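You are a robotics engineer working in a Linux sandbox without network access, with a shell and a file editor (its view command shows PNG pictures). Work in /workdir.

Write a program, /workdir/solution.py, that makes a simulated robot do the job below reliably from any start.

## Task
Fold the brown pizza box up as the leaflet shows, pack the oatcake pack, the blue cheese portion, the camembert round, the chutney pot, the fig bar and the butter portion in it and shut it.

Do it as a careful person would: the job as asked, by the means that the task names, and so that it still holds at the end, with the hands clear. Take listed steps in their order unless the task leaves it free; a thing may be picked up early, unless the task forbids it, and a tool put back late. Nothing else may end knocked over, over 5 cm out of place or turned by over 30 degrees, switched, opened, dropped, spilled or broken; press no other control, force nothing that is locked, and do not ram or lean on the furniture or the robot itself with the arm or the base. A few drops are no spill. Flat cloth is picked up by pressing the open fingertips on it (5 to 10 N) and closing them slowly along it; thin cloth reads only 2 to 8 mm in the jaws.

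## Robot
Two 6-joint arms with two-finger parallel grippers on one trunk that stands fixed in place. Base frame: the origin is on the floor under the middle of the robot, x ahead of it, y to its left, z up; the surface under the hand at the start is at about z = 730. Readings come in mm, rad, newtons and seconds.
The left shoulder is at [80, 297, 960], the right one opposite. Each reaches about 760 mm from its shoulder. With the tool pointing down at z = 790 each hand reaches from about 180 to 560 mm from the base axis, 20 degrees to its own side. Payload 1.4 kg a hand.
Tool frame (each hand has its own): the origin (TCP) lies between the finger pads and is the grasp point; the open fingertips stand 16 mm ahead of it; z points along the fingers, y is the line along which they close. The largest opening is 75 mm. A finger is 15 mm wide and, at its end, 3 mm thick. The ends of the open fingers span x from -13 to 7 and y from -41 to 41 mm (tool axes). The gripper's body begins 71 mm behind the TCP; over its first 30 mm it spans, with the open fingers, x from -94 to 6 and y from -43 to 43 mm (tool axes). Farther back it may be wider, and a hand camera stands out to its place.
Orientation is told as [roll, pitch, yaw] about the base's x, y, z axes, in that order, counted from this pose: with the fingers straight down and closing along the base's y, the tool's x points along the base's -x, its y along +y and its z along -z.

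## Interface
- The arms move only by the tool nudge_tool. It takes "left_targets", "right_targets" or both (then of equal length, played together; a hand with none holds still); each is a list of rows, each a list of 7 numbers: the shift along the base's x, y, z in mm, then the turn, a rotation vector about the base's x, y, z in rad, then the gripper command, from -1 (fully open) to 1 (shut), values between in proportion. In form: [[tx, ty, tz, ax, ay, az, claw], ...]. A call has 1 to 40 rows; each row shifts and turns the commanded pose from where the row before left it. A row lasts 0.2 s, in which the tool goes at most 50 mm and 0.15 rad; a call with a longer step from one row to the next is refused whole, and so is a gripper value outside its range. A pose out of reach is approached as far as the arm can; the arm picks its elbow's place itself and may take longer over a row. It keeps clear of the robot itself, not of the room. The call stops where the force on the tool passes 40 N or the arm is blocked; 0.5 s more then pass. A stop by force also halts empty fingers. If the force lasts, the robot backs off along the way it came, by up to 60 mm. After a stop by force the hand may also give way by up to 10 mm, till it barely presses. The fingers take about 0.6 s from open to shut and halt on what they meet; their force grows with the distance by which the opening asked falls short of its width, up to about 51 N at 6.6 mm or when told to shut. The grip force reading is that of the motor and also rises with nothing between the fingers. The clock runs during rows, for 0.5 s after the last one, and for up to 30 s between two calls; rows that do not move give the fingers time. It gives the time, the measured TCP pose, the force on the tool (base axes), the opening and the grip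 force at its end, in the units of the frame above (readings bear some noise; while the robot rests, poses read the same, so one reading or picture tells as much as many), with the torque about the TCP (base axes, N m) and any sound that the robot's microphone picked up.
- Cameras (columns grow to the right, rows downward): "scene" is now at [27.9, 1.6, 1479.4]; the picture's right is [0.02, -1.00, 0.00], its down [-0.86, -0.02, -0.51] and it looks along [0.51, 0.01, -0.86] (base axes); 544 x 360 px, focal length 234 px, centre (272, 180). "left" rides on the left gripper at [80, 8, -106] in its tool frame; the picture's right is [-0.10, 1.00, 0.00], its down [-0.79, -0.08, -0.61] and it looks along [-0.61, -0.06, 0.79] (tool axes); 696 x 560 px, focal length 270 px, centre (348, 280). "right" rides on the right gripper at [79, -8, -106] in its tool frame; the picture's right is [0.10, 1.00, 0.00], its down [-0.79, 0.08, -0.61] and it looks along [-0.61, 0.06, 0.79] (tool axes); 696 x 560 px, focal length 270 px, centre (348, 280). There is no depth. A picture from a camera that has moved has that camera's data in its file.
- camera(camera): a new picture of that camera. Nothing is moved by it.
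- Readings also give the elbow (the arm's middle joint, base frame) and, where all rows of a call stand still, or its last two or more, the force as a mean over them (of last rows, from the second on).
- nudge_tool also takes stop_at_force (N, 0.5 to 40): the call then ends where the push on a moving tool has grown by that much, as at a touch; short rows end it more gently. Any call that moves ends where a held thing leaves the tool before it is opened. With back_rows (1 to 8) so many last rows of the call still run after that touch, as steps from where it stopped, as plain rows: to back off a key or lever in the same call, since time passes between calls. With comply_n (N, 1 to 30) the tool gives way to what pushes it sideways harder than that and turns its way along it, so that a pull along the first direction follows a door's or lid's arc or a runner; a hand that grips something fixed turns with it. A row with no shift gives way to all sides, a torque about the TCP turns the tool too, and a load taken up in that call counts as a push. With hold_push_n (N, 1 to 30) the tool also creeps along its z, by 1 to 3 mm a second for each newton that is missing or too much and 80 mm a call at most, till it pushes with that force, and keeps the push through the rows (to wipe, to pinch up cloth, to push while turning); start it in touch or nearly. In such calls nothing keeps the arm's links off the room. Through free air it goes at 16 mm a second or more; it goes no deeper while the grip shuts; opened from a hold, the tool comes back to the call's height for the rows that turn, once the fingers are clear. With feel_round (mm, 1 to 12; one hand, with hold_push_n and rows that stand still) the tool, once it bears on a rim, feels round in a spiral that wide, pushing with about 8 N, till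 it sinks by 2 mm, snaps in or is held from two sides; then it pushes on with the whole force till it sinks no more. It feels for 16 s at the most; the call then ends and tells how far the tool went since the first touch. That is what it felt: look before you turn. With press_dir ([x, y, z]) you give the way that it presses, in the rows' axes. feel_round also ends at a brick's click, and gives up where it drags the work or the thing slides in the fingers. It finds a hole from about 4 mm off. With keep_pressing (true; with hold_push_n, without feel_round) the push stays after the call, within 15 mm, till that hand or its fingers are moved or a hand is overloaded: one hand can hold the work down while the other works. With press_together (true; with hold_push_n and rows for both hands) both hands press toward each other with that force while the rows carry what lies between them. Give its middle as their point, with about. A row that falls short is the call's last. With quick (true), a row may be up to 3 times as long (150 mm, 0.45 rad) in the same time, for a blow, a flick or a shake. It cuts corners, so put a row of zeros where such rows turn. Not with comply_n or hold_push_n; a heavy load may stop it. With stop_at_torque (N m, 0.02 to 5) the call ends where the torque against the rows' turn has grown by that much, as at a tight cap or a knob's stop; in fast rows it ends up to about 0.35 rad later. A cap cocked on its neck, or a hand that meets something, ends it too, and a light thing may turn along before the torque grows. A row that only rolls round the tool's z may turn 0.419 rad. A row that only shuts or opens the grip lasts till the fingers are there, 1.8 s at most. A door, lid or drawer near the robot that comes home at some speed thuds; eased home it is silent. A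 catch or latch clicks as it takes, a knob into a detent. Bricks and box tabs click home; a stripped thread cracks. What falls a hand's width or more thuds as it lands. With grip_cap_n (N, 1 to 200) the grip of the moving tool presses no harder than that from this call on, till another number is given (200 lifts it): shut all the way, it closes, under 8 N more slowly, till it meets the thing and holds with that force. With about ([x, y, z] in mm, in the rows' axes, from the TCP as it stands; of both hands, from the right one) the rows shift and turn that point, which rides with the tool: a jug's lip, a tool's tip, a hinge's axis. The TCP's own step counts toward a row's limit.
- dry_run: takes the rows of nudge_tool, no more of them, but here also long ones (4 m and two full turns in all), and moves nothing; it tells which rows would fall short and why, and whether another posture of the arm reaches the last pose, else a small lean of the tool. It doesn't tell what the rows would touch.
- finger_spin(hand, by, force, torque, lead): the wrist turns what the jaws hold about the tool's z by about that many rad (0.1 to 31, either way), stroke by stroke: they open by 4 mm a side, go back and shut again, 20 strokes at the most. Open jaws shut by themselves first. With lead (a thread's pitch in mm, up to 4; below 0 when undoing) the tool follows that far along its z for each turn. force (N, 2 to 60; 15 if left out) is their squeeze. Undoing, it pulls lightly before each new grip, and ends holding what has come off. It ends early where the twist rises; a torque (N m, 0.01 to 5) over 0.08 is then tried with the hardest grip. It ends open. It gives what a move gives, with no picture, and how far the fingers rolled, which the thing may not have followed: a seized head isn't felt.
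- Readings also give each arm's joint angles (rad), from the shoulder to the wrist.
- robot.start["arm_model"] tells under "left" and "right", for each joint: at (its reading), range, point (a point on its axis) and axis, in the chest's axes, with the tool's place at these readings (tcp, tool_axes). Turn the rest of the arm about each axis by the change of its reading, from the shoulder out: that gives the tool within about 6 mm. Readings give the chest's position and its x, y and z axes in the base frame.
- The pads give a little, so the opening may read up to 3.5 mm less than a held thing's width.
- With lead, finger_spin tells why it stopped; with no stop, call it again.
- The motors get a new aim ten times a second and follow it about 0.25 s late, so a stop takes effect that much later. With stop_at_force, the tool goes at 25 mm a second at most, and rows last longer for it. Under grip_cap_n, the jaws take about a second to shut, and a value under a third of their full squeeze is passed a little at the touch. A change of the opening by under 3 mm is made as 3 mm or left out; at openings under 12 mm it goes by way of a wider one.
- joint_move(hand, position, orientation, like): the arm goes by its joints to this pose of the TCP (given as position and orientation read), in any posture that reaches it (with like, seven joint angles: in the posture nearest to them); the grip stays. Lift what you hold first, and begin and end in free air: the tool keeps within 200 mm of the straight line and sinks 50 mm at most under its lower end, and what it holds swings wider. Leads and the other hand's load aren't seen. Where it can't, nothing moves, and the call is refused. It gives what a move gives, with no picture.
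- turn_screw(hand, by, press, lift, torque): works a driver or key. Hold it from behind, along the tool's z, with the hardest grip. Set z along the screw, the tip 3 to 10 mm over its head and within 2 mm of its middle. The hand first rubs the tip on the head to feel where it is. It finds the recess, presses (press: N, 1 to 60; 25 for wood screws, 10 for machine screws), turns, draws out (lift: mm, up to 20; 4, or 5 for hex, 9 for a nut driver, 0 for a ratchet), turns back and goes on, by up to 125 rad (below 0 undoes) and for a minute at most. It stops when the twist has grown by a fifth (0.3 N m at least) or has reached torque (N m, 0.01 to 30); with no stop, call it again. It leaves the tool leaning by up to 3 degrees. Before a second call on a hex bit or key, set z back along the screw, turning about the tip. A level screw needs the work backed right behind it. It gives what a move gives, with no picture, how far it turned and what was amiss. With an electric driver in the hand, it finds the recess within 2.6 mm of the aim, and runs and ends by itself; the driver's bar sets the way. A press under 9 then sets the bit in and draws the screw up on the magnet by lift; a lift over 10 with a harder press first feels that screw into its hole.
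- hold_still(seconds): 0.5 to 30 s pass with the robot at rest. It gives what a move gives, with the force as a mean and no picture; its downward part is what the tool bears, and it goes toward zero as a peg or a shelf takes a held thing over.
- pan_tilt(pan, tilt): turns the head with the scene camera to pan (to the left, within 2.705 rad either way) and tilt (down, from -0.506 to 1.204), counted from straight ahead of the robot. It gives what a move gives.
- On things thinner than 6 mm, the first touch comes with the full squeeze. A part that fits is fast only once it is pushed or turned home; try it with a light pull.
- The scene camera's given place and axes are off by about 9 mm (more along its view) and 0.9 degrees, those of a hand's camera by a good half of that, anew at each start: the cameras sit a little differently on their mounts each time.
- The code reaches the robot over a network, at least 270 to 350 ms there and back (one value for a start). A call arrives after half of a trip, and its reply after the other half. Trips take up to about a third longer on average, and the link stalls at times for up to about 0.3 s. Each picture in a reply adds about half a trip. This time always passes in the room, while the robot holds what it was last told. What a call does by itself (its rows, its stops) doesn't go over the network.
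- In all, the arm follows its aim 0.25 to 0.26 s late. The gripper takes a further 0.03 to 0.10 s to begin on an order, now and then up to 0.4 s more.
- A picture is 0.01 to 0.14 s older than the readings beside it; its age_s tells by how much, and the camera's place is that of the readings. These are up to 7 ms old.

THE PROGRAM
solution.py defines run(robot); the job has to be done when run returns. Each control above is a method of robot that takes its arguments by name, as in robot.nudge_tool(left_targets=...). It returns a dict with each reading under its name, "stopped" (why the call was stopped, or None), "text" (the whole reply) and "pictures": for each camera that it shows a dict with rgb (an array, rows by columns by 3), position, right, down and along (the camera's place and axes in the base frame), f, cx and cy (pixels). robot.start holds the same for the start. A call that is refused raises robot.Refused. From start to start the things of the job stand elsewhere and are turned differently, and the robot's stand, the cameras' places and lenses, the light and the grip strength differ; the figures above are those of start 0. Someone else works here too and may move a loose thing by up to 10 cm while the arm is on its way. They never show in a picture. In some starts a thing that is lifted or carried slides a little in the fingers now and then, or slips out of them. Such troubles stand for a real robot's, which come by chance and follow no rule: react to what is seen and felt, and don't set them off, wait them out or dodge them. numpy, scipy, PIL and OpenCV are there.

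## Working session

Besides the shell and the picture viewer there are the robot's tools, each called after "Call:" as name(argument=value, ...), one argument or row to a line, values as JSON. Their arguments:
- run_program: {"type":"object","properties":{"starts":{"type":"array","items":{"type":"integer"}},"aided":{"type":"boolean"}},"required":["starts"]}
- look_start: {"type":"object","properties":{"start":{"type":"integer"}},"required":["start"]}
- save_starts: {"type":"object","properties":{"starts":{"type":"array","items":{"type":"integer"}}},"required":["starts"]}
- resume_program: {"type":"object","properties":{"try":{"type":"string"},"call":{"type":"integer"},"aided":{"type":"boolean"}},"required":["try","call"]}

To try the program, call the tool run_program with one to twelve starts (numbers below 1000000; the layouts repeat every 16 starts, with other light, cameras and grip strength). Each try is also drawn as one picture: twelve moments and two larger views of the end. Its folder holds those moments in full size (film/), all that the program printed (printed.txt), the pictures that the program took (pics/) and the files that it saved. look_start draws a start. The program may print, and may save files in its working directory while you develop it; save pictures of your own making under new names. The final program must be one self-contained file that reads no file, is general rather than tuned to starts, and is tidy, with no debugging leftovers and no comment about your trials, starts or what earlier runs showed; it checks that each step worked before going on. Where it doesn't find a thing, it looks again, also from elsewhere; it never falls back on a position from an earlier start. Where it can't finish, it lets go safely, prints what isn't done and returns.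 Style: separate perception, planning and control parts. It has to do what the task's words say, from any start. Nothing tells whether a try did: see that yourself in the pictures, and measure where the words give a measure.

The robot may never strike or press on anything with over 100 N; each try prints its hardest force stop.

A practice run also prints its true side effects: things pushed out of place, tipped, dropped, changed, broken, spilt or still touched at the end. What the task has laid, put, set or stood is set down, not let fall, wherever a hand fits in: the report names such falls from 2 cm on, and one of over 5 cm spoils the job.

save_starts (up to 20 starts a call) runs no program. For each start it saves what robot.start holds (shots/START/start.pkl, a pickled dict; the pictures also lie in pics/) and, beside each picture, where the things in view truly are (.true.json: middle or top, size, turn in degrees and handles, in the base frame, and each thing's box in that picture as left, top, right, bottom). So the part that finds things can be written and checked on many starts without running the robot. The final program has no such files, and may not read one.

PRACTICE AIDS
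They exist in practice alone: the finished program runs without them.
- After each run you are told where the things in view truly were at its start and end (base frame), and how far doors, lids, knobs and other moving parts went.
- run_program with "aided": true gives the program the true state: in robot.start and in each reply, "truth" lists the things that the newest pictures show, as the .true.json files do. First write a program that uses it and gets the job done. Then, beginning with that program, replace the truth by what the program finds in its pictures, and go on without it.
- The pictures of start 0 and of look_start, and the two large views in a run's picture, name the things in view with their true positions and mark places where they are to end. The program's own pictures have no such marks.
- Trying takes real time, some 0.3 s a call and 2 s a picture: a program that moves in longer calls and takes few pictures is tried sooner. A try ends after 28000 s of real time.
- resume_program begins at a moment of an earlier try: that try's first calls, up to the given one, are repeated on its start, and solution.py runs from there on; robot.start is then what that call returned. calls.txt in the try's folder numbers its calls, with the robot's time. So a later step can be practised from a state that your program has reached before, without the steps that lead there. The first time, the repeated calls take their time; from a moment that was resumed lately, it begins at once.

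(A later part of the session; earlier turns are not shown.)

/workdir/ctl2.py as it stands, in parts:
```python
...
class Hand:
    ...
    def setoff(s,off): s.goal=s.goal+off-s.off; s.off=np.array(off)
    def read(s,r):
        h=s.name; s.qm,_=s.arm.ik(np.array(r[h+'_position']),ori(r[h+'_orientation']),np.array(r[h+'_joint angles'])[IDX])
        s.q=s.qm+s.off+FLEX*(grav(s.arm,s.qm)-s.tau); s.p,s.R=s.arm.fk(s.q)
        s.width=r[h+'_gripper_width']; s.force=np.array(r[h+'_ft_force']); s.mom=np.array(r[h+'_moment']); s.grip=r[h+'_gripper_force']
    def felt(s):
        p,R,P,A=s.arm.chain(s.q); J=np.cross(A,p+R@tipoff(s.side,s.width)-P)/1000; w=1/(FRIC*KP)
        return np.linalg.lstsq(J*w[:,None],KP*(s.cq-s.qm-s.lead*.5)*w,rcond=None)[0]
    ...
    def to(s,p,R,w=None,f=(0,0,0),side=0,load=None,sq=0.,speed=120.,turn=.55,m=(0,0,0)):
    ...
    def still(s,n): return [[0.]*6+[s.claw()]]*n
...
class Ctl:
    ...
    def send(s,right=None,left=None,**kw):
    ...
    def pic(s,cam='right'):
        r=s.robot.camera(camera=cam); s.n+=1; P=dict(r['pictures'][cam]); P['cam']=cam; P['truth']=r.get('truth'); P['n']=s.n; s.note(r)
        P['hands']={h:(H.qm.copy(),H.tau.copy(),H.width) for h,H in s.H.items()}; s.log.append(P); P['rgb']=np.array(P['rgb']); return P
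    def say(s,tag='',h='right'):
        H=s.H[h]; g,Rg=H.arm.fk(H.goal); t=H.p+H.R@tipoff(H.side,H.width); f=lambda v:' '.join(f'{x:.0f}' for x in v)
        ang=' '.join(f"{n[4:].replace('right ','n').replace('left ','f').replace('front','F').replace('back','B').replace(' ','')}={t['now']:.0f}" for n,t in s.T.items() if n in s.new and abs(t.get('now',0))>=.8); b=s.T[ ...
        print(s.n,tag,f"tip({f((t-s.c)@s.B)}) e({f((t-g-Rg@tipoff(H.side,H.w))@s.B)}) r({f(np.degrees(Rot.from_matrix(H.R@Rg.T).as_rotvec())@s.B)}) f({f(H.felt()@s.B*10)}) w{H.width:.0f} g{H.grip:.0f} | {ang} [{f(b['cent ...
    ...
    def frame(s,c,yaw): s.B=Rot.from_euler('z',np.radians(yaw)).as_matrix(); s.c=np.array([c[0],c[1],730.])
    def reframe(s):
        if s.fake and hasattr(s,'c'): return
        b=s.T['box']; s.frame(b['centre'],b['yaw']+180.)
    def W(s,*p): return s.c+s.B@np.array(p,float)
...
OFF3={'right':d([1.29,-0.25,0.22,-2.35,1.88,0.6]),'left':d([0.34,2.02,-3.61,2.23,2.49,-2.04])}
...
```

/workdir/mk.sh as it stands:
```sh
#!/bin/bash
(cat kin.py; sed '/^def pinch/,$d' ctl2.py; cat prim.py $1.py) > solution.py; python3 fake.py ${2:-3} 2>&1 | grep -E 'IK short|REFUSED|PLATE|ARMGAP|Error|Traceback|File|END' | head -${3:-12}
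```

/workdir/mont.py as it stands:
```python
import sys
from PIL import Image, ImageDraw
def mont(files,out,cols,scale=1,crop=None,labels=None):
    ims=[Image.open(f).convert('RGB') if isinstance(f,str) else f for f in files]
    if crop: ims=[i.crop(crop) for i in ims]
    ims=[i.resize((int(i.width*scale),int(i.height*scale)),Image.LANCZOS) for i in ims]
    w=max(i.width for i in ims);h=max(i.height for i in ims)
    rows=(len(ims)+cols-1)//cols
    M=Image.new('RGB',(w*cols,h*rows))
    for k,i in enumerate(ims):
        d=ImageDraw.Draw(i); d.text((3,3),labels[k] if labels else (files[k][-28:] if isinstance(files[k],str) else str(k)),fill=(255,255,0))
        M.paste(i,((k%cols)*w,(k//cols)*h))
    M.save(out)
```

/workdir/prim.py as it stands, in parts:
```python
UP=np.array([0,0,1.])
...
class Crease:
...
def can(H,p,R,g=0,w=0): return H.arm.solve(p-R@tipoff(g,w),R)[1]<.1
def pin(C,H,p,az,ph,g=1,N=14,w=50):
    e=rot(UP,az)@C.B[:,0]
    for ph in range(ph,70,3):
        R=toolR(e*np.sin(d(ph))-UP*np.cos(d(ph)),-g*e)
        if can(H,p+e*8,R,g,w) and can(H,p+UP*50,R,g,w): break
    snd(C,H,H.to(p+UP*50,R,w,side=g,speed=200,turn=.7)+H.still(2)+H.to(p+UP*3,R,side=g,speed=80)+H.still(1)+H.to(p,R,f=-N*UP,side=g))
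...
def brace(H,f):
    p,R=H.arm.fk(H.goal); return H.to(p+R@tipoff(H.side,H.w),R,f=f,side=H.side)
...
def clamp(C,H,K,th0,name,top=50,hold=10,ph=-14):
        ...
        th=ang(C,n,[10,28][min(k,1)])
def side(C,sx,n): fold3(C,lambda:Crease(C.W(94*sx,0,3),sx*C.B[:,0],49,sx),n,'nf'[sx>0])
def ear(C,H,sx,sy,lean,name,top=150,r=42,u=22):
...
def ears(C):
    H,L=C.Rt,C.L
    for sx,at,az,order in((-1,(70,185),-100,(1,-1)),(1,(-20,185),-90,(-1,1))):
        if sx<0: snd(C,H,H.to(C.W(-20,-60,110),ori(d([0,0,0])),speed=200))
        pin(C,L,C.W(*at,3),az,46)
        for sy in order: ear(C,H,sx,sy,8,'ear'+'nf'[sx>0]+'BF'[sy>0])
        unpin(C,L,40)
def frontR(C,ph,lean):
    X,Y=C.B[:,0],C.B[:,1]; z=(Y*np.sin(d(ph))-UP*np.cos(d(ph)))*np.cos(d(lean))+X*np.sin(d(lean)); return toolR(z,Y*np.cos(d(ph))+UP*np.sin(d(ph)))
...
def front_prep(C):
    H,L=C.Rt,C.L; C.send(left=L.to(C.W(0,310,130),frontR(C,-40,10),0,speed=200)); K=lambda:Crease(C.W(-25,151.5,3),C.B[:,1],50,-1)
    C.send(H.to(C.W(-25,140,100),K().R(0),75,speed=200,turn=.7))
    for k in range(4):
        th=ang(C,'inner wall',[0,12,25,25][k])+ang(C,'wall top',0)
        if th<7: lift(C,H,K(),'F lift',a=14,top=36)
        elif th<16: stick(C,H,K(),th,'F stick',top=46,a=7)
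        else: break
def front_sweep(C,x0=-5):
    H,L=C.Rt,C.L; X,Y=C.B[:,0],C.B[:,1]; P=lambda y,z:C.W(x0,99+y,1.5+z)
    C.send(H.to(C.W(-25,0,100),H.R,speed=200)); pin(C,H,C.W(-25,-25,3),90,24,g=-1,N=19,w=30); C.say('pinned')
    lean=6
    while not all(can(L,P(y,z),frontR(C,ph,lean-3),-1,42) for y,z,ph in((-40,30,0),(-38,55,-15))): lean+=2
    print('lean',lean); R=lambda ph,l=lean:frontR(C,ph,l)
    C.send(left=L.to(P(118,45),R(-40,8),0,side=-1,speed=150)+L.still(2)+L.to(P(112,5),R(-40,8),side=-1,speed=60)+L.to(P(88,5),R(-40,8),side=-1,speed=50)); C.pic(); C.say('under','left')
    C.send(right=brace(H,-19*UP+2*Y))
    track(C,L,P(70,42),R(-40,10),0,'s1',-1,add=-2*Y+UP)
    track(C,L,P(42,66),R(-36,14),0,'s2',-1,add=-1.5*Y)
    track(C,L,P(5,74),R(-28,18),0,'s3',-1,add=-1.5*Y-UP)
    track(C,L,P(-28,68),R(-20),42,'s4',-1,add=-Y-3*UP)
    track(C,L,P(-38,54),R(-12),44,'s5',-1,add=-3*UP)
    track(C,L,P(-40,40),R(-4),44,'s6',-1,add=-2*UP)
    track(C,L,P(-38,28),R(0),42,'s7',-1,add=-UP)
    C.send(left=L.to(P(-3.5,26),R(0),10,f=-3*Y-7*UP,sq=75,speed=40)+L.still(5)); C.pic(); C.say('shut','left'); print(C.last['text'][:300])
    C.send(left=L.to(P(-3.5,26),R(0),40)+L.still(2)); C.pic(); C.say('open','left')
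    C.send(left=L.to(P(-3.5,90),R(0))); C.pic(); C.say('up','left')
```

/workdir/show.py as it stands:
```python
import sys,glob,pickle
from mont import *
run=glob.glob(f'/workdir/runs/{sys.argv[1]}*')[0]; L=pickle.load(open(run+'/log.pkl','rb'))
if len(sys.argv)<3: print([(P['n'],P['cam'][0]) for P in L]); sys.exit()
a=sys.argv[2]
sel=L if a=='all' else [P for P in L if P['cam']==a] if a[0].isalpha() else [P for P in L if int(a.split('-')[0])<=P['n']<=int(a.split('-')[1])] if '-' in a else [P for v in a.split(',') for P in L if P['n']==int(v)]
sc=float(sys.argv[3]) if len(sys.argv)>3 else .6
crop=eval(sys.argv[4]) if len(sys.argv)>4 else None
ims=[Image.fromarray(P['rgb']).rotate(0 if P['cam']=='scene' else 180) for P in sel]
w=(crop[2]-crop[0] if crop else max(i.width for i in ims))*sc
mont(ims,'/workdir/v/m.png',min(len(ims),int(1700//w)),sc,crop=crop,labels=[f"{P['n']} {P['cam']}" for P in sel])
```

Call:
resume_program(
  try="037_start3",
  call=83,
  aided=true,
)

```text
start 3: the program ran to its end; ended at 317 s after 41 calls; force stops 0; side effects: graze is still touched; picture: runs/038_start3/film.png
truly, at the start (base frame, mm): brown pizza box middle [419.0, -136.0, 731.0], turned -179.0 degrees; oatcake pack middle [337.0, 185.0, 743.0], turned -85.0 degrees; brown pizza box inside top [419.0, -138.0, 733.0], turned -179.0 degrees; blue cheese portion middle [343.0, 109.0, 742.0], turned -85.0 degrees; camembert round middle [422.0, 192.0, 743.0], turned -85.0 degrees; chutney pot middle [428.0, 117.0, 743.0], turned -85.0 degrees; fig bar middle [506.0, 200.0, 742.0], turned -85.0 degrees; butter portion middle [513.0, 124.0, 742.0], turned -85.0 degrees; brown pizza box right front ear middle [297.0, -14.0, 731.0], turned to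 -0.0 degrees (shut 90.0, open 0.0); brown pizza box right side middle [300.0, -139.0, 731.0], turned to 0.0 degrees (shut 90.0, open 0.0); brown pizza box front wall middle [415.0, -12.0, 731.0], turned to -0.0 degrees (shut 90.0, open 0.0); brown pizza box wall top middle [415.0, 15.0, 731.0], turned to -0.0 degrees (shut 90.0, open 0.0); brown pizza box inner wall middle [414.0, 43.0, 731.0], turned to 0.0 degrees (shut 90.0, open 0.0); brown pizza box right back ear middle [303.0, -262.0, 731.0], turned to 0.0 degrees (shut 90.0, open 0.0); steel tray middle [425.0, 154.0, 736.0], turned -85.0 degrees; brown pizza box left front ear middle [534.0, -8.0, 731.0], turned to -0.0 degrees (shut 90.0, open 0.0)
truly, at the end (base frame, mm): brown pizza box middle [407.0, -220.0, 731.0], turned 180.0 degrees; oatcake pack middle [337.0, 185.0, 743.0], turned -85.0 degrees; brown pizza box inside top [407.0, -222.0, 733.0], turned 180.0 degrees; blue cheese portion middle [343.0, 109.0, 742.0], turned -85.0 degrees; camembert round middle [422.0, 192.0, 743.0], turned -85.0 degrees; chutney pot middle [428.0, 117.0, 743.0], turned -85.0 degrees; fig bar middle [506.0, 200.0, 742.0], turned -85.0 degrees; butter portion middle [513.0, 124.0, 742.0], turned -85.0 degrees; brown pizza box inner wall middle [407.0, -99.0, 802.0], turned to 36.9 degrees (shut 90.0, open 0.0); brown pizza box wall top middle [407.0, -93.0, 776.0], turned to 12.3 degrees (shut 90.0, open 0.0); brown pizza box right side middle [308.0, -220.0, 756.0], turned to 77.4 degrees (shut 90.0, open 0.0); brown pizza box right back ear middle [335.0, -319.0, 761.0], turned to 83.5 degrees (shut 90.0, open 0.0); brown pizza box front wall middle [407.0, -108.0, 752.0], turned to 57.0 degrees (shut 90.0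, open 0.0); brown pizza box right front ear middle [336.0, -122.0, 762.0], turned to 84.9 degrees (shut 90.0, open 0.0); brown pizza box back wall middle [407.0, -344.0, 731.0], turned to 0.2 degrees (shut 90.0, open 0.0); brown pizza box left front ear middle [478.0, -120.0, 761.0], turned to 80.9 degrees (shut 90.0, open 0.0)
truly, parts that move: brown pizza box right front ear turns from 90 (shut) to 0 (open) degrees: -0 at the start, -1 to 150.4 on the way, 84.9 at the end; brown pizza box right side turns from 90 (shut) to 0 (open) degrees: 0 at the start, 0 to 130.2 on the way, 77.4 at the end; brown pizza box front wall turns from 90 (shut) to 0 (open) degrees: -0 at the start, -2.6 to 94.2 on the way, 57 at the end; brown pizza box wall top turns from 90 (shut) to 0 (open) degrees: -0 at the start, -0.1 to 28.5 on the way, 12.3 at the end; brown pizza box inner wall turns from 90 (shut) to 0 (open) degrees: 0 at the start, -0.1 to 69.4 on the way, 36.9 at the end; brown pizza box right back ear turns from 90 (shut) to 0 (open) degrees: 0 at the start, -0.5 to 150.2 on the way, 83.5 at the end; brown pizza box left front ear turns from 90 (shut) to 0 (open) degrees: -0 at the start, -10.2 to 142.6 on the way, 80.9 at the end; brown pizza box back wall turns from 90 (shut) to 0 (open) degrees: -0 at the start, -0 to 0.5 on the way, 0.2 at the end
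rwall=7 walltop=3 nFear=84 fside=84 nside=77 [406 -205 0 t0]
96 F stick roll 46 tip(-23 152 4) e(2 4 1) r(-0 -1 0) f(-1 1 -87) w43 g8 | fFear=74 innerwall=44 walltop=15 nFear=84 fside=84 nside=77 [407 -212 0 t0]
99 F stick up tip(-21 154 71) e(4 6 3) r(2 -1 0) f(-7 -11 0) w68 g0 | fFear=68 innerwall=18 walltop=2 Fwall=-1 nFear=84 fside=83 nside=77 [407 -219 0 t0]
101 pinned tip(-24 -29 1) e(1 -4 -2) r(-1 -0 -0) f(-1 7 -204) w29 g0 | nFear=84 fside=83 nside=77 nBear=84 fBear=83 [407 -219 0 t0]
lean 22
103 under tip(-4 192 4) e(1 5 -3) r(1 -0 0) f(-1 -20 -16) w0 g39 | innerwall=19 walltop=4 nFear=84 nside=77 nBear=84 fBear=83 [407 -219 0 t0]
106 s1 tip(-4 168 40) e(1 -1 -4) r(-0 -0 -0) f(-7 -34 -6) w0 g39 | fFear=68 innerwall=38 walltop=14 Fwall=11 nFear=84 nside=77 nBear=84 [407 -219 0 t0]
108 s2 tip(-6 132 71) e(-1 -9 4) r(-2 -0 -1) f(-8 -31 -17) w0 g39 | fFear=77 innerwall=35 walltop=14 Fwall=49 nFear=84 nside=77 nBear=84 [407 -219 0 t0]
110 s3 tip(-14 88 80) e(-9 -16 4) r(-3 0 -2) f(-2 -15 -30) w0 g39 | fFear=88 innerwall=32 walltop=12 Fwall=83 nFear=88 nside=77 nBear=84 [407 -219 0 t0]
112 s4 tip(-16 61 69) e(-11 -10 -0) r(-2 1 -2) f(9 -9 -65) w42 g1 | fFear=104 innerwall=47 walltop=19 Fwall=93 nFear=103 nside=77 nBear=84 [407 -219 0 t0]
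114 s5 tip(-18 58 61) e(-13 -3 6) r(-1 3 -2) f(34 -25 -141) w44 g0 | fFear=107 innerwall=58 walltop=22 Fwall=94 nFear=106 nside=77 nBear=84 [407 -219 0 t0]
116 s6 tip(-19 58 57) e(-14 -1 16) r(-1 3 -1) f(62 -46 -227) w44 g0 | fFear=107 innerwall=65 walltop=20 Fwall=94 nFear=106 nside=78 nBear=84 [407 -219 0 t0]
118 s7 tip(-20 60 53) e(-15 -1 24) r(-1 3 -1) f(92 -67 -252) w41 g0 | fFear=107 innerwall=69 walltop=21 Fwall=93 nFear=107 nside=79 nBear=84 [407 -219 0 t0]
120 shut tip(-13 84 56) e(-8 -12 29) r(-2 0 -2) f(33 -44 -151) w0 g32 | fFear=117 innerwall=58 walltop=28 Fwall=94 nFear=118 nside=79 nBear=84 [407 -220 0 t0]
time_s: 311.9
left_position: [384.0, -141.7, 808.0]
left_orientation: [-0.103, -0.363, 0.035]
left_ft_force: [1.0, -1.2, 15.6]
left_mean force: [0.74, -1.4, 15.15]
left_moment: [0.26, 0.02, 0.11]
left_gripper_width: 0.0
left_gripper_force: 32.3
left_joint angles: [0.948, 1.077, 0.0, 0.878, 0.892, 1.
122 open tip(-10 73 59) e(-5 -22 32) r(-4 -1 -2) f(28 12 -54) w40 g0 | fFear=94 innerwall=59 walltop=25 Fwall=91 nFear=100 nside=78 nBear=84 [407 -220 0 t0]
124 up tip(-6 94 91) e(-1 -1 -1) r(-0 -0 -0) f(-10 16 40) w40 g0 | fFear=81 innerwall=37 walltop=12 Fwall=57 nFear=85 nside=77 nBear=84 [407 -220 0 t0]
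```

```bash
cd /workdir; cut -c1-170 runs/038_start3/printed.txt | head -8; python3 show.py 038 103,106,108,110,112,114,118,124 .6
```

```text
89 F lift rolled tip(-24 145 3) e(1 8 0) r(-0 -1 -0) f(-1 -54 -148) w48 g5 | fFear=80 innerwall=25 walltop=15 nFear=84 fside=84 nside=77 [406 -190 -1 t0]
92 F lift up tip(-20 144 71) e(5 6 3) r(2 -1 0) f(-8 -11 -0) w75 g0 | fFear=80 innerwall=7 walltop=3 nFear=84 fside=84 nside=77 [406 -206 0 t0]
94 F stick closed tip(-23 146 1) e(2 -1 -2) r(0 -1 -0) f(-1 -24 -168) w58 g7 | fFear=80 innerwall=7 walltop=3 nFear=84 fside=84 nside=77 [406 -205 0 t0]
96 F stick roll 46 tip(-23 152 4) e(2 4 1) r(-0 -1 0) f(-1 1 -87) w43 g8 | fFear=74 innerwall=44 walltop=15 nFear=84 fside=84 nside=77 [407 -212 0 t0]
99 F stick up tip(-21 154 71) e(4 6 3) r(2 -1 0) f(-7 -11 0) w68 g0 | fFear=68 innerwall=18 walltop=2 Fwall=-1 nFear=84 fside=83 nside=77 [407 -219 0 t0]
101 pinned tip(-24 -29 1) e(1 -4 -2) r(-1 -0 -0) f(-1 7 -204) w29 g0 | nFear=84 fside=83 nside=77 nBear=84 fBear=83 [407 -219 0 t0]
lean 22
103 under tip(-4 192 4) e(1 5 -3) r(1 -0 0) f(-1 -20 -16) w0 g39 | innerwall=19 walltop=4 nFear=84 nside=77 nBear=84 fBear=83 [407 -219 0 t0]
```

View /workdir/v/m.png

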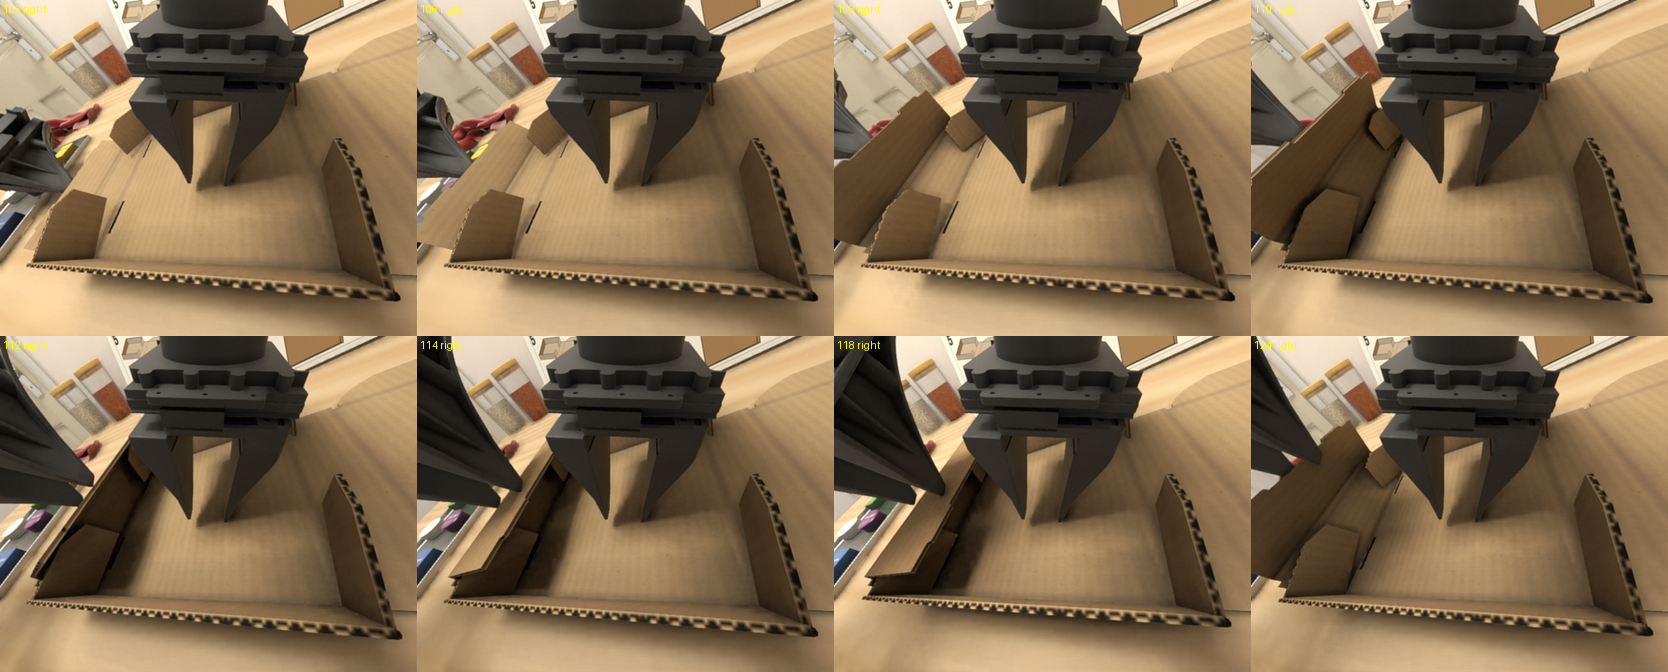

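```bash
cd /workdir
python3 - <<'E'
s=open('prim.py').read()
i=s.index('def front_sweep')
s=s[:i]+'''def front_pin(C):
    H=C.Rt; C.send(H.to(C.W(-25,0,100),H.R,speed=200)); pin(C,H,C.W(-25,-25,3),90,24,g=-1,N=19,w=30); C.say('pinned')
def front_sweep(C,x0=-5):
    H,L=C.Rt,C.L; X,Y=C.B[:,0],C.B[:,1]; P=lambda y,z:C.W(x0,y,z); lean=6
    while not all(can(L,P(y,z),frontR(C,ph,lean-3),-1,42) for y,z,ph in((75,30,0),(72,55,-8))): lean+=2
    R=lambda ph,l=lean:frontR(C,ph,l)
    C.send(left=L.to(P(217,45),R(-40,8),0,side=-1,speed=150)+L.still(2)+L.to(P(211,6),R(-40,8),side=-1,speed=60)+L.to(P(187,6),R(-40,8),side=-1,speed=50))
    C.send(right=brace(H,-19*UP+1*Y))
    for n,(y,z,ph,l,w,fy,fz) in enumerate(((169,44,-40,10,0,-3,0),(138,70,-36,14,0,-2.3,-.5),(100,76,-26,18,0,-1.8,-2),(78,68,-16,lean,55,-1,-5),(72,52,-8,lean,52,0,-8),(74,38,-2,lean,42,0,-9),(80,28,0,lean,30,0,-9))):
        C.send(left=L.to(P(y,z),R(ph,l),w,f=fy*Y+fz*UP,side=-1,speed=60))
        if n>1: C.pic(); C.say(f's{n}','left')
    C.send(left=L.to(P(96,24),R(0),10,f=-1*Y-7*UP,sq=75,speed=40)+L.still(5)); C.pic(); C.say('shut','left')
    C.send(left=L.to(P(96,24),R(0),40)+L.still(2)); C.pic(); C.say('open','left')
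    C.send(left=L.to(P(96,90),R(0))); C.pic(); C.say('up','left')
'''
open('prim.py','w').write(s)
E
cat > e28.py <<'E'
def run(robot):
    C=Ctl(robot,('038',101)); H=C.Rt
    if C.fake:
        H.setoff(OFF3['right']); C.L.setoff(OFF3['left']); C.frame((407,-219),0); front_prep(C); front_pin(C)
    C.reframe()
    front_sweep(C)
E
./mk.sh e28 3
```

```text
END 38 56.20000000000001
```

Call:
resume_program(
  try="038_start3",
  call=101,
  aided=true,
)

```text
start 3: the program ran to its end; ended at 314 s after 20 calls; force stops 0; side effects: graze is still touched; picture: runs/039_start3/film.png
truly, at the start (base frame, mm): brown pizza box middle [419.0, -136.0, 731.0], turned -179.0 degrees; oatcake pack middle [337.0, 185.0, 743.0], turned -85.0 degrees; brown pizza box inside top [419.0, -138.0, 733.0], turned -179.0 degrees; blue cheese portion middle [343.0, 109.0, 742.0], turned -85.0 degrees; camembert round middle [422.0, 192.0, 743.0], turned -85.0 degrees; chutney pot middle [428.0, 117.0, 743.0], turned -85.0 degrees; fig bar middle [506.0, 200.0, 742.0], turned -85.0 degrees; butter portion middle [513.0, 124.0, 742.0], turned -85.0 degrees; brown pizza box right front ear middle [297.0, -14.0, 731.0], turned to -0.0 degrees (shut 90.0, open 0.0); brown pizza box right side middle [300.0, -139.0, 731.0], turned to 0.0 degrees (shut 90.0, open 0.0); brown pizza box front wall middle [415.0, -12.0, 731.0], turned to -0.0 degrees (shut 90.0, open 0.0); brown pizza box wall top middle [415.0, 15.0, 731.0], turned to -0.0 degrees (shut 90.0, open 0.0); brown pizza box inner wall middle [414.0, 43.0, 731.0], turned to 0.0 degrees (shut 90.0, open 0.0); brown pizza box right back ear middle [303.0, -262.0, 731.0], turned to 0.0 degrees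 (shut 90.0, open 0.0); steel tray middle [425.0, 154.0, 736.0], turned -85.0 degrees; brown pizza box left front ear middle [534.0, -8.0, 731.0], turned to -0.0 degrees (shut 90.0, open 0.0)
truly, at the end (base frame, mm): brown pizza box middle [407.0, -219.0, 731.0], turned -180.0 degrees; brown pizza box inside top [407.0, -221.0, 733.0], turned -180.0 degrees; blue cheese portion middle [343.0, 109.0, 742.0], turned -85.0 degrees; chutney pot middle [428.0, 117.0, 743.0], turned -85.0 degrees; butter portion middle [513.0, 124.0, 742.0], turned -85.0 degrees; brown pizza box inner wall middle [407.0, -97.0, 797.0], turned to 59.8 degrees (shut 90.0, open 0.0); brown pizza box right side middle [307.0, -220.0, 756.0], turned to 77.4 degrees (shut 90.0, open 0.0); brown pizza box wall top middle [406.0, -88.0, 773.0], turned to 5.6 degrees (shut 90.0, open 0.0); brown pizza box right back ear middle [334.0, -318.0, 761.0], turned to 83.6 degrees (shut 90.0, open 0.0); brown pizza box front wall middle [407.0, -105.0, 751.0], turned to 51.2 degrees (shut 90.0, open 0.0); brown pizza box right front ear middle [336.0, -121.0, 762.0], turned to 84.9 degrees (shut 90.0, open 0.0); brown pizza box back wall middle [407.0, -343.0, 731.0], turned to 0.1 degrees (shut 90.0, open 0.0); brown pizza box left front ear middle [475.0, -119.0, 759.0], turned to 81.5 degrees (shut 90.0, open 0.0); brown pizza box left back ear middle [477.0, -318.0, 759.0], turned to 83.2 degrees (shut 90.0, open 0.0); brown pizza box left side middle [504.0, -219.0, 756.0], turned to 82.7 degrees (shut 90.0, open 0.0); brown pizza box lid middle [408.0, -462.0, 732.0], turned to -0.1 degrees (shut 90.0, open 0.0)
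truly, parts that move: brown pizza box right front ear turns from 90 (shut) to 0 (open) degrees: -0 at the start, -0 to 96.8 on the way, 84.9 at the end; brown pizza box right side turns from 90 (shut) to 0 (open) degrees: 0 at the start, 0 to 82.2 on the way, 77.4 at the end; brown pizza box front wall turns from 90 (shut) to 0 (open) degrees: -0 at the start, -1.1 to 91.9 on the way, 51.2 at the end; brown pizza box wall top turns from 90 (shut) to 0 (open) degrees: -0 at the start, -0 to 17 on the way, 5.6 at the end; brown pizza box inner wall turns from 90 (shut) to 0 (open) degrees: 0 at the start, 0 to 113.3 on the way, 59.8 at the end; brown pizza box right back ear turns from 90 (shut) to 0 (open) degrees: 0 at the start, 0 to 83.6 on the way, 83.6 at the end; brown pizza box left front ear turns from 90 (shut) to 0 (open) degrees: -0 at the start, -0 to 97.3 on the way, 81.5 at the end; brown pizza box left side turns from 90 (shut) to 0 (open) degrees: 83.5 at the start, 82.7 to 83.5 on the way, 82.7 at the end
107 s2 tip(-6 98 76) e(-1 -2 0) r(-1 -0 -1) f(-1 -15 -31) w0 g39 | nside=77 nBear=84 nFear=86 Fwall=76 innerwall=32 walltop=12 fFear=86 [407 -219 0 t0]
109 s3 tip(-7 73 71) e(-2 -5 3) r(-1 0 -0) f(1 -3 -58) w56 g1 | nside=77 nBear=84 nFear=96 Fwall=92 innerwall=39 walltop=16 fFear=96 [407 -219 0 t0]
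111 s4 tip(-8 71 63) e(-3 -1 11) r(-1 1 -1) f(13 -15 -127) w53 g0 | nside=77 nBear=84 nFear=93 Fwall=91 innerwall=67 walltop=12 fFear=93 [407 -219 0 t0]
113 s5 tip(-10 70 53) e(-5 -4 15) r(-1 1 -1) f(15 -9 -134) w42 g0 | nside=79 nBear=84 nFear=92 Fwall=91 innerwall=84 walltop=14 fFear=92 [407 -219 0 t0]
115 s6 tip(-9 72 49) e(-4 -8 21) r(-2 1 -1) f(16 -5 -138) w30 g0 | nside=81 nBear=84 nFear=92 Fwall=91 innerwall=93 walltop=14 fFear=92 [407 -219 0 t0]
117 shut tip(-9 89 48) e(-4 -7 24) r(-2 0 -0) f(17 -19 -119) w17 g52 | nside=82 nBear=84 nFear=90 Fwall=90 innerwall=113 walltop=6 fFear=90 [407 -219 0 t0]
119 open tip(-2 88 50) e(3 -8 26) r(-2 -1 0) f(13 -2 -43) w40 g0 | nside=81 nBear=84 nFear=89 Fwall=86 innerwall=95 walltop=10 fFear=89 [407 -219 0 t0]
121 up tip(-1 94 93) e(4 -2 3) r(-1 -1 0) f(-13 15 26) w40 g0 | nside=77 nBear=84 nFear=85 Fwall=51 innerwall=60 walltop=6 fFear=82 [407 -219 0 t0]
```

```bash
cd /workdir; python3 show.py 039 109,111,113,115,117,121 1.1 "(0,120,340,520)"
```

```text
(no output)
```

View /workdir/v/m.png

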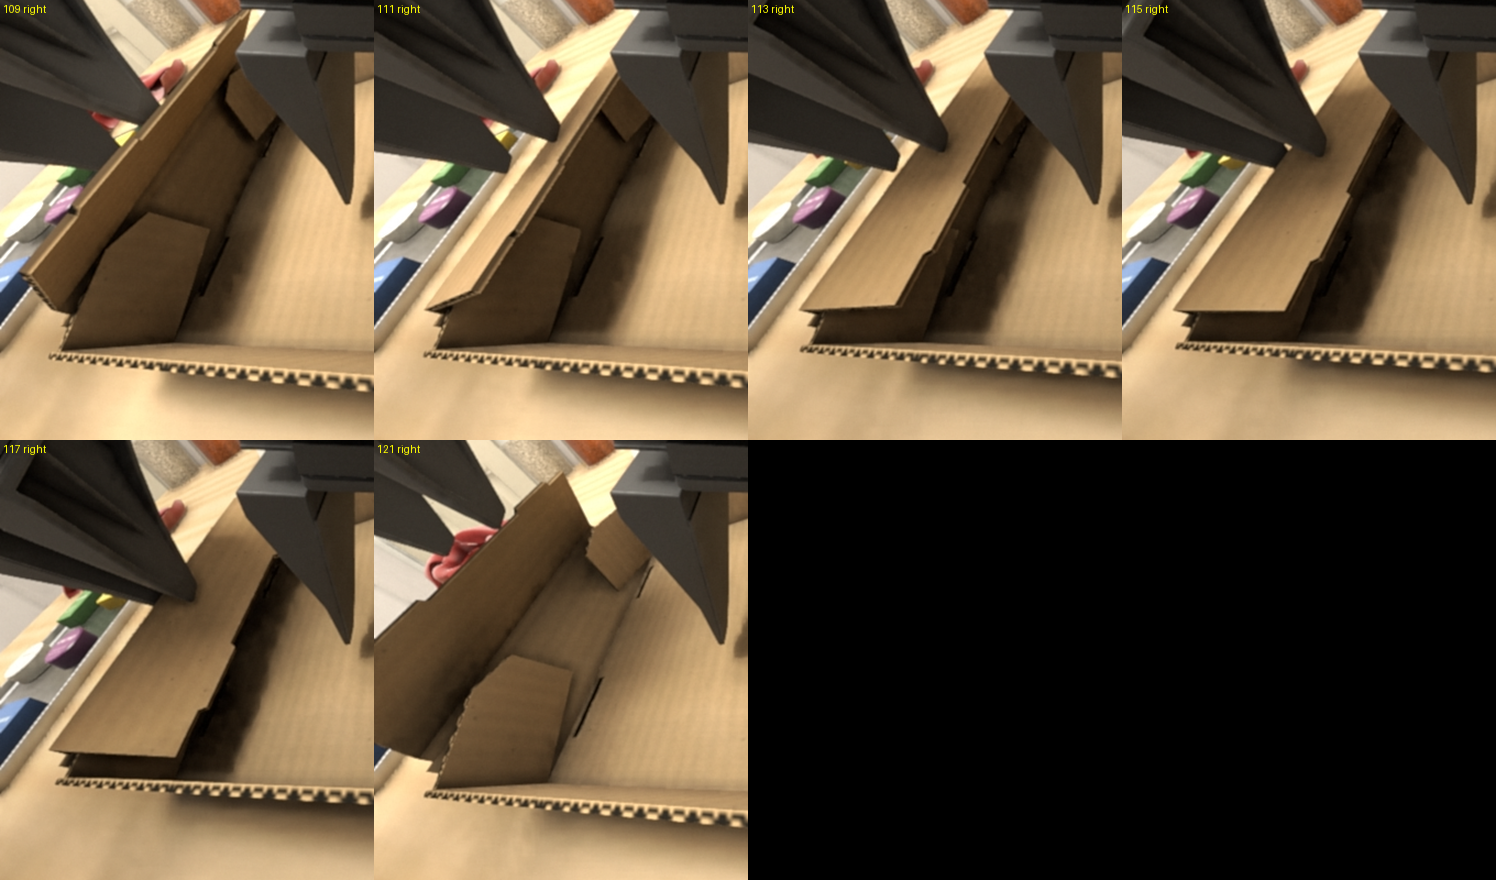

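```bash
cd /workdir; python3 - <<'E'
s=open('prim.py').read()
i=s.index('    for n,(y,z,ph,l,w,fy,fz)'); j=s.index("    C.send(left=L.to(P(96,24),R(0),10")
s=s[:i]+'''    for n,(y,z,ph,l,w,fy,fz) in enumerate(((174,50,-40,10,0,-3,0),(139,80,-36,14,0,-2,-.5),(103,86,-26,18,0,-1.6,-2),(77,76,-16,lean,56,-.7,-4),(64,58,-8,lean,56,0,-8),(67,37,-2,lean,54,1,-11),(74,26,0,lean,40,2,-12))):
        if n>4: fz=max(min(fz,L.felt()[2]-1),-17)
        C.send(left=L.to(P(y,z),R(ph,l),w,f=fy*Y+fz*UP,side=-1,speed=60))
        if n>1: C.pic(); C.say(f's{n}','left')
'''+s[j:].replace("f=-1*Y-7*UP","f=-1*Y-11*UP")
open('prim.py','w').write(s)
E
./mk.sh e28 3
```

```text
END 38 56.60000000000001
```

Call:
resume_program(
  try="038_start3",
  call=101,
  aided=true,
)

```text
start 3: the program ran to its end; ended at 314 s after 20 calls; force stops 0; side effects: graze is still touched; picture: runs/040_start3/film.png
truly, at the start (base frame, mm): brown pizza box middle [419.0, -136.0, 731.0], turned -179.0 degrees; oatcake pack middle [337.0, 185.0, 743.0], turned -85.0 degrees; brown pizza box inside top [419.0, -138.0, 733.0], turned -179.0 degrees; blue cheese portion middle [343.0, 109.0, 742.0], turned -85.0 degrees; camembert round middle [422.0, 192.0, 743.0], turned -85.0 degrees; chutney pot middle [428.0, 117.0, 743.0], turned -85.0 degrees; fig bar middle [506.0, 200.0, 742.0], turned -85.0 degrees; butter portion middle [513.0, 124.0, 742.0], turned -85.0 degrees; brown pizza box right front ear middle [297.0, -14.0, 731.0], turned to -0.0 degrees (shut 90.0, open 0.0); brown pizza box right side middle [300.0, -139.0, 731.0], turned to 0.0 degrees (shut 90.0, open 0.0); brown pizza box front wall middle [415.0, -12.0, 731.0], turned to -0.0 degrees (shut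 90.0, open 0.0); brown pizza box wall top middle [415.0, 15.0, 731.0], turned to -0.0 degrees (shut 90.0, open 0.0); brown pizza box inner wall middle [414.0, 43.0, 731.0], turned to 0.0 degrees (shut 90.0, open 0.0); brown pizza box right back ear middle [303.0, -262.0, 731.0], turned to 0.0 degrees (shut 90.0, open 0.0); steel tray middle [425.0, 154.0, 736.0], turned -85.0 degrees; brown pizza box left front ear middle [534.0, -8.0, 731.0], turned to -0.0 degrees (shut 90.0, open 0.0)
truly, at the end (base frame, mm): brown pizza box middle [407.0, -219.0, 731.0], turned -180.0 degrees; oatcake pack middle [337.0, 185.0, 743.0], turned -85.0 degrees; brown pizza box inside top [407.0, -221.0, 733.0], turned -180.0 degrees; blue cheese portion middle [343.0, 109.0, 742.0], turned -85.0 degrees; camembert round middle [422.0, 192.0, 743.0], turned -85.0 degrees; chutney pot middle [428.0, 117.0, 743.0], turned -85.0 degrees; fig bar middle [506.0, 200.0, 742.0], turned -85.0 degrees; butter portion middle [513.0, 124.0, 742.0], turned -85.0 degrees; brown pizza box inner wall middle [407.0, -97.0, 796.0], turned to 63.0 degrees (shut 90.0, open 0.0); brown pizza box right side middle [307.0, -220.0, 756.0], turned to 77.4 degrees (shut 90.0, open 0.0); brown pizza box wall top middle [406.0, -87.0, 773.0], turned to 5.1 degrees (shut 90.0, open 0.0); brown pizza box right back ear middle [334.0, -318.0, 761.0], turned to 83.6 degrees (shut 90.0, open 0.0); brown pizza box front wall middle [407.0, -105.0, 751.0], turned to 51.1 degrees (shut 90.0, open 0.0); brown pizza box right front ear middle [336.0, -121.0, 762.0], turned to 84.9 degrees (shut 90.0, open 0.0); brown pizza box back wall middle [407.0, -343.0, 731.0], turned to 0.1 degrees (shut 90.0, open 0.0); brown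 pizza box left front ear middle [474.0, -119.0, 759.0], turned to 82.2 degrees (shut 90.0, open 0.0)
truly, parts that move: brown pizza box right front ear turns from 90 (shut) to 0 (open) degrees: -0 at the start, -0 to 92.2 on the way, 84.9 at the end; brown pizza box right side turns from 90 (shut) to 0 (open) degrees: 0 at the start, 0 to 83.1 on the way, 77.4 at the end; brown pizza box front wall turns from 90 (shut) to 0 (open) degrees: -0 at the start, -0 to 90.9 on the way, 51.1 at the end; brown pizza box wall top turns from 90 (shut) to 0 (open) degrees: -0 at the start, -0 to 13.7 on the way, 5.1 at the end; brown pizza box inner wall turns from 90 (shut) to 0 (open) degrees: 0 at the start, 0 to 115.7 on the way, 63 at the end; brown pizza box right back ear turns from 90 (shut) to 0 (open) degrees: 0 at the start, 0 to 83.6 on the way, 83.6 at the end; brown pizza box left front ear turns from 90 (shut) to 0 (open) degrees: -0 at the start, -0 to 92.7 on the way, 82.2 at the end; brown pizza box back wall turns from 90 (shut) to 0 (open) degrees: 0.1 at the start, 0.1 to 0.1 on the way, 0.1 at the end
107 s2 tip(-7 103 84) e(-2 -0 -2) r(-0 -0 -1) f(-2 -12 -26) w0 g39 | nside=77 nBear=84 nFear=84 Fwall=68 innerwall=34 walltop=13 fFear=83 [407 -219 0 t0]
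109 s3 tip(-7 73 78) e(-2 -4 2) r(-1 0 -0) f(2 -2 -51) w56 g1 | nside=77 nBear=84 nFear=92 Fwall=90 innerwall=36 walltop=13 fFear=91 [407 -219 0 t0]
111 s4 tip(-8 66 64) e(-3 2 6) r(-0 1 -0) f(9 -13 -114) w56 g0 | nside=77 nBear=84 nFear=92 Fwall=91 innerwall=70 walltop=11 fFear=92 [407 -219 0 t0]
113 s5 tip(-10 65 53) e(-5 -2 16) r(-1 1 -1) f(16 -5 -179) w53 g0 | nside=79 nBear=84 nFear=92 Fwall=91 innerwall=87 walltop=12 fFear=92 [407 -219 0 t0]
115 s6 tip(-10 69 46) e(-5 -5 20) r(-2 1 -1) f(18 6 -231) w39 g1 | nside=81 nBear=84 nFear=91 Fwall=91 innerwall=97 walltop=14 fFear=91 [407 -219 0 t0]
117 shut tip(-9 87 44) e(-4 -9 20) r(-2 1 -0) f(23 -25 -167) w20 g52 | nside=83 nBear=84 nFear=90 Fwall=90 innerwall=116 walltop=10 fFear=90 [407 -219 0 t0]
119 open tip(-4 86 36) e(1 -10 12) r(-2 -0 -0) f(10 6 -12) w40 g0 | nside=83 nBear=84 nFear=90 Fwall=89 innerwall=112 walltop=12 fFear=90 [407 -219 0 t0]
121 up tip(0 90 98) e(5 -6 8) r(-2 -1 -0) f(-10 17 9) w40 g0 | nside=77 nBear=84 nFear=85 Fwall=51 innerwall=63 walltop=5 fFear=82 [407 -219 0 t0]
```

```bash
cd /workdir
python3 - <<'E'
s=open('prim.py').read()
i=s.index('def front_pin'); j=s.index('def front_sweep')
s=s[:i]+'''def front_pin(C):
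    H=C.Rt; K=Crease(C.W(-94,-45,3),-C.B[:,0],49,-1,22); R=K.R(1); p=K.c+UP*20
    C.send(H.to(C.W(-60,40,120),K.R(0),50,speed=200,turn=.7)+H.to(p+UP*60+4*K.e,R,speed=200)+H.still(2)+H.to(p+4*K.e,R,speed=80))
    C.send(H.to(p,R,3,sq=75)+H.still(4)+H.to(p,R,sq=75,f=-13*UP,m=.2*np.cross(K.e,UP)),grip_cap_n=200); C.pic(); C.say('pinned'); C.reframe()
'''+s[j:].replace("    C.send(right=brace(H,-19*UP+1*Y))\n","")
s=s.replace("n,'nf'[sx>0])","n,'nf'[sx>0],top=58)")
s=s.replace("for sy in order: ear(C,H,sx,sy,8,","for sy in order: ear(C,H,sx,sy,8 if sx<0 else 4,")
open('prim.py','w').write(s)
E
cat > e28.py <<'E'
def run(robot):
    C=Ctl(robot,('037',50)); H=C.Rt
    if C.fake:
        H.setoff(OFF3['right']); C.L.setoff(OFF3['left']); C.frame((400,-187),0)
    C.reframe()
    clamp(C,H,Crease(C.W(94,0,3),C.B[:,0],49,1),31,'f clamp',top=58)
    ears(C); front_prep(C); front_pin(C); front_sweep(C)
E
./mk.sh e28 3
```

```text
END 71 162.19999999999996
```

Call:
resume_program(
  try="037_start3",
  call=50,
  aided=true,
)

```text
start 3: the program ran to its end; ended at 317 s after 71 calls; force stops 0; side effects: graze right side is still touched; picture: runs/041_start3/film.png
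truly, at the start (base frame, mm): brown pizza box middle [419.0, -136.0, 731.0], turned -179.0 degrees; oatcake pack middle [337.0, 185.0, 743.0], turned -85.0 degrees; brown pizza box inside top [419.0, -138.0, 733.0], turned -179.0 degrees; blue cheese portion middle [343.0, 109.0, 742.0], turned -85.0 degrees; camembert round middle [422.0, 192.0, 743.0], turned -85.0 degrees; chutney pot middle [428.0, 117.0, 743.0], turned -85.0 degrees; fig bar middle [506.0, 200.0, 742.0], turned -85.0 degrees; butter portion middle [513.0, 124.0, 742.0], turned -85.0 degrees; brown pizza box right front ear middle [297.0, -14.0, 731.0], turned to -0.0 degrees (shut 90.0, open 0.0); brown pizza box right side middle [300.0, -139.0, 731.0], turned to 0.0 degrees (shut 90.0, open 0.0); brown pizza box front wall middle [415.0, -12.0, 731.0], turned to -0.0 degrees (shut 90.0, open 0.0); brown pizza box wall top middle [415.0, 15.0, 731.0], turned to -0.0 degrees (shut 90.0, open 0.0); brown pizza box inner wall middle [414.0, 43.0, 731.0], turned to 0.0 degrees (shut 90.0, open 0.0); brown pizza box right back ear middle [303.0, -262.0, 731.0], turned to 0.0 degrees (shut 90.0, open 0.0); steel tray middle [425.0, 154.0, 736.0], turned -85.0 degrees; brown pizza box left front ear middle [534.0, -8.0, 731.0], turned to -0.0 degrees (shut 90.0, open 0.0)
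truly, at the end (base frame, mm): brown pizza box middle [389.0, -214.0, 731.0], turned 179.0 degrees; oatcake pack middle [337.0, 185.0, 743.0], turned -85.0 degrees; brown pizza box inside top [389.0, -216.0, 733.0], turned 179.0 degrees; blue cheese portion middle [343.0, 109.0, 742.0], turned -85.0 degrees; camembert round middle [422.0, 192.0, 743.0], turned -85.0 degrees; chutney pot middle [428.0, 117.0, 743.0], turned -85.0 degrees; fig bar middle [506.0, 200.0, 742.0], turned -85.0 degrees; butter portion middle [513.0, 124.0, 742.0], turned -85.0 degrees; brown pizza box right back ear middle [322.0, -312.0, 756.0], turned to 83.8 degrees (shut 90.0, open 0.0); brown pizza box right side middle [295.0, -213.0, 756.0], turned to 90.7 degrees (shut 90.0, open 0.0); brown pizza box wall top middle [390.0, -118.0, 782.0], turned to 69.7 degrees (shut 90.0, open 0.0); brown pizza box inner wall middle [390.0, -122.0, 759.0], turned to 108.4 degrees (shut 90.0, open 0.0); brown pizza box front wall middle [390.0, -115.0, 756.0], turned to 89.8 degrees (shut 90.0, open 0.0); brown pizza box right front ear middle [326.0, -118.0, 756.0], turned to 89.6 degrees (shut 90.0, open 0.0); brown pizza box left front ear middle [456.0, -119.0, 757.0], turned to 89.6 degrees (shut 90.0, open 0.0); brown pizza box back wall middle [388.0, -338.0, 731.0], turned to 0.1 degrees (shut 90.0, open 0.0)
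truly, parts that move: brown pizza box right front ear turns from 90 (shut) to 0 (open) degrees: -0 at the start, -1.1 to 150.2 on the way, 89.6 at the end; brown pizza box right side turns from 90 (shut) to 0 (open) degrees: 0 at the start, 0 to 130.2 on the way, 90.7 at the end; brown pizza box front wall turns from 90 (shut) to 0 (open) degrees: -0 at the start, -1.9 to 90.5 on the way, 89.8 at the end; brown pizza box wall top turns from 90 (shut) to 0 (open) degrees: -0 at the start, -0.1 to 97.4 on the way, 69.7 at the end; brown pizza box inner wall turns from 90 (shut) to 0 (open) degrees: 0 at the start, -0.1 to 110.3 on the way, 108.4 at the end; brown pizza box right back ear turns from 90 (shut) to 0 (open) degrees: 0 at the start, -0.3 to 150.7 on the way, 83.8 at the end; brown pizza box left front ear turns from 90 (shut) to 0 (open) degrees: -0 at the start, -26.8 to 147.3 on the way, 89.6 at the end; brown pizza box back wall turns from 90 (shut) to 0 (open) degrees: -0 at the start, -0 to 0.4 on the way, 0.1 at the end
arfF closed tip(95 140 23) e(-0 3 -0) r(0 -0 -0) f(-4 -3 5) w2 g18 | fside=87 Fwall=-1 nside=77 nFear=84 [394 -185 -2 t0]
80 earfF top tip(75 65 25) e(0 6 0) r(1 -0 -1) f(-0 -8 -9) w3 g18 | fside=87 fBear=84 fFear=147 Fwall=-2 innerwall=1 nFear=84 [393 -185 -2 t0]
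82 earfF up tip(55 99 71) e(1 -0 -0) r(0 -0 -1) f(-1 -1 20) w28 g0 | fside=87 fFear=83 Fwall=-2 nside=77 nFear=84 [393 -185 -2 t0]
89 F lift rolled tip(-25 145 3) e(-0 7 -0) r(-0 -1 0) f(0 -59 -143) w49 g14 | fside=87 fFear=83 walltop=19 nside=77 innerwall=22 nFear=84 [394 -193 -1 t0]
92 F lift up tip(-22 145 69) e(3 8 1) r(2 -1 0) f(-6 -15 14) w75 g0 | fside=87 fFear=83 walltop=5 nside=77 innerwall=6 nFear=84 [394 -207 -1 t0]
94 F stick closed tip(-24 146 1) e(1 -1 -2) r(1 -1 -0) f(-1 -25 -160) w59 g15 | fside=87 fFear=83 walltop=5 nside=77 innerwall=6 nFear=84 [394 -205 -2 t0]
96 F stick roll 46 tip(-23 151 5) e(2 4 2) r(0 -1 -0) f(-7 3 -99) w43 g9 | fside=87 fFear=77 walltop=20 nside=77 innerwall=39 nFear=84 [394 -212 -1 t0]
99 F stick up tip(-21 155 68) e(4 7 0) r(2 -1 0) f(-6 -13 9) w68 g0 | fside=87 fFear=70 Fwall=-1 walltop=5 nside=77 innerwall=15 nFear=84 [394 -217 -1 t0]
102 pinned tip(-95 -48 22) e(-1 -3 -1) r(-0 0 -0) f(-12 4 -152) w2 g53 | fside=87 fBear=83 nside=90 nBear=84 nFear=84 [390 -217 -1 t0]
107 s2 tip(-8 103 85) e(-3 -0 -1) r(-0 0 -1) f(4 -17 -30) w0 g41 | fFear=84 Fwall=66 walltop=19 nside=90 innerwall=32 nBear=84 nFear=88 [390 -217 -1 t0]
109 s3 tip(-7 74 78) e(-2 -3 2) r(-1 0 -1) f(3 -7 -59) w56 g0 | fFear=91 Fwall=90 walltop=18 nside=90 innerwall=30 nBear=84 nFear=90 [390 -217 -1 t0]
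111 s4 tip(-8 65 52) e(-3 1 -6) r(0 1 -1) f(0 5 -80) w56 g1 | fFear=96 Fwall=90 walltop=51 nside=90 innerwall=47 nBear=84 nFear=90 [390 -217 -1 t0]
113 s5 tip(-12 73 13) e(-7 6 -24) r(1 2 0) f(-8 30 -48) w53 g2 | fFear=90 Fwall=90 walltop=97 nside=90 innerwall=60 nBear=84 nFear=90 [390 -217 -1 t0]
115 s6 tip(-13 74 5) e(-8 0 -21) r(1 1 -0) f(-4 41 -65) w40 g2 | fFear=90 Fwall=89 walltop=97 nside=91 innerwall=63 nBear=84 nFear=90 [390 -216 -1 t0]
117 shut tip(-14 96 5) e(-9 -0 -19) r(1 1 -0) f(1 -3 -69) w8 g53 | fFear=90 Fwall=90 walltop=70 nside=91 innerwall=110 nBear=84 nFear=90 [389 -214 -1 t0]
119 open tip(-5 99 21) e(-0 3 -3) r(1 0 -0) f(2 -0 15) w40 g0 | fFear=90 Fwall=90 walltop=70 nside=91 innerwall=109 nBear=84 nFear=90 [389 -214 -1 t0]
121 up tip(1 93 95) e(6 -3 5) r(-1 -1 0) f(-4 4 -19) w40 g0 | fFear=90 Fwall=90 walltop=70 nside=91 innerwall=108 nBear=84 nFear=90 [389 -214 -1 t0]
```

```bash
cd /workdir
cp prim.py prim_041.py; cut -c1-170 runs/041_start3/printed.txt | head -5; tail -3 runs/041_start3/calls.txt | cut -c1-200; python3 show.py 041 111,113,117,121 .6
```

```text
51 f clamp ph-6 s23 tip(114 -1 1) e(-1 -1 -4) r(0 0 0) f(-3 1 -12) w57 g0 | fside=31 nside=76 [395 -187 -1 t0]
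53 f clamp shut tip(101 1 18) e(5 1 -6) r(0 -1 0) f(9 5 -20) w3 g14 | fside=83 nside=76 [397 -186 -1 t0]
55 f clamp top 58 tip(72 -3 13) e(-3 -3 -1) r(0 0 -1) f(2 3 -23) w3 g53 | fside=145 fBear=-15 fFear=-14 nside=76 [386 -186 -1 t0]
58 f clamp up tip(98 -3 78) e(3 -3 -1) r(-0 -0 -0) f(-1 3 14) w40 g0 | fside=88 fBear=-13 fFear=-12 nside=76 [394 -185 -1 t0]
lean 8
119 315.0 s camera
120 316.7 s nudge_tool
121 317.1 s camera
```

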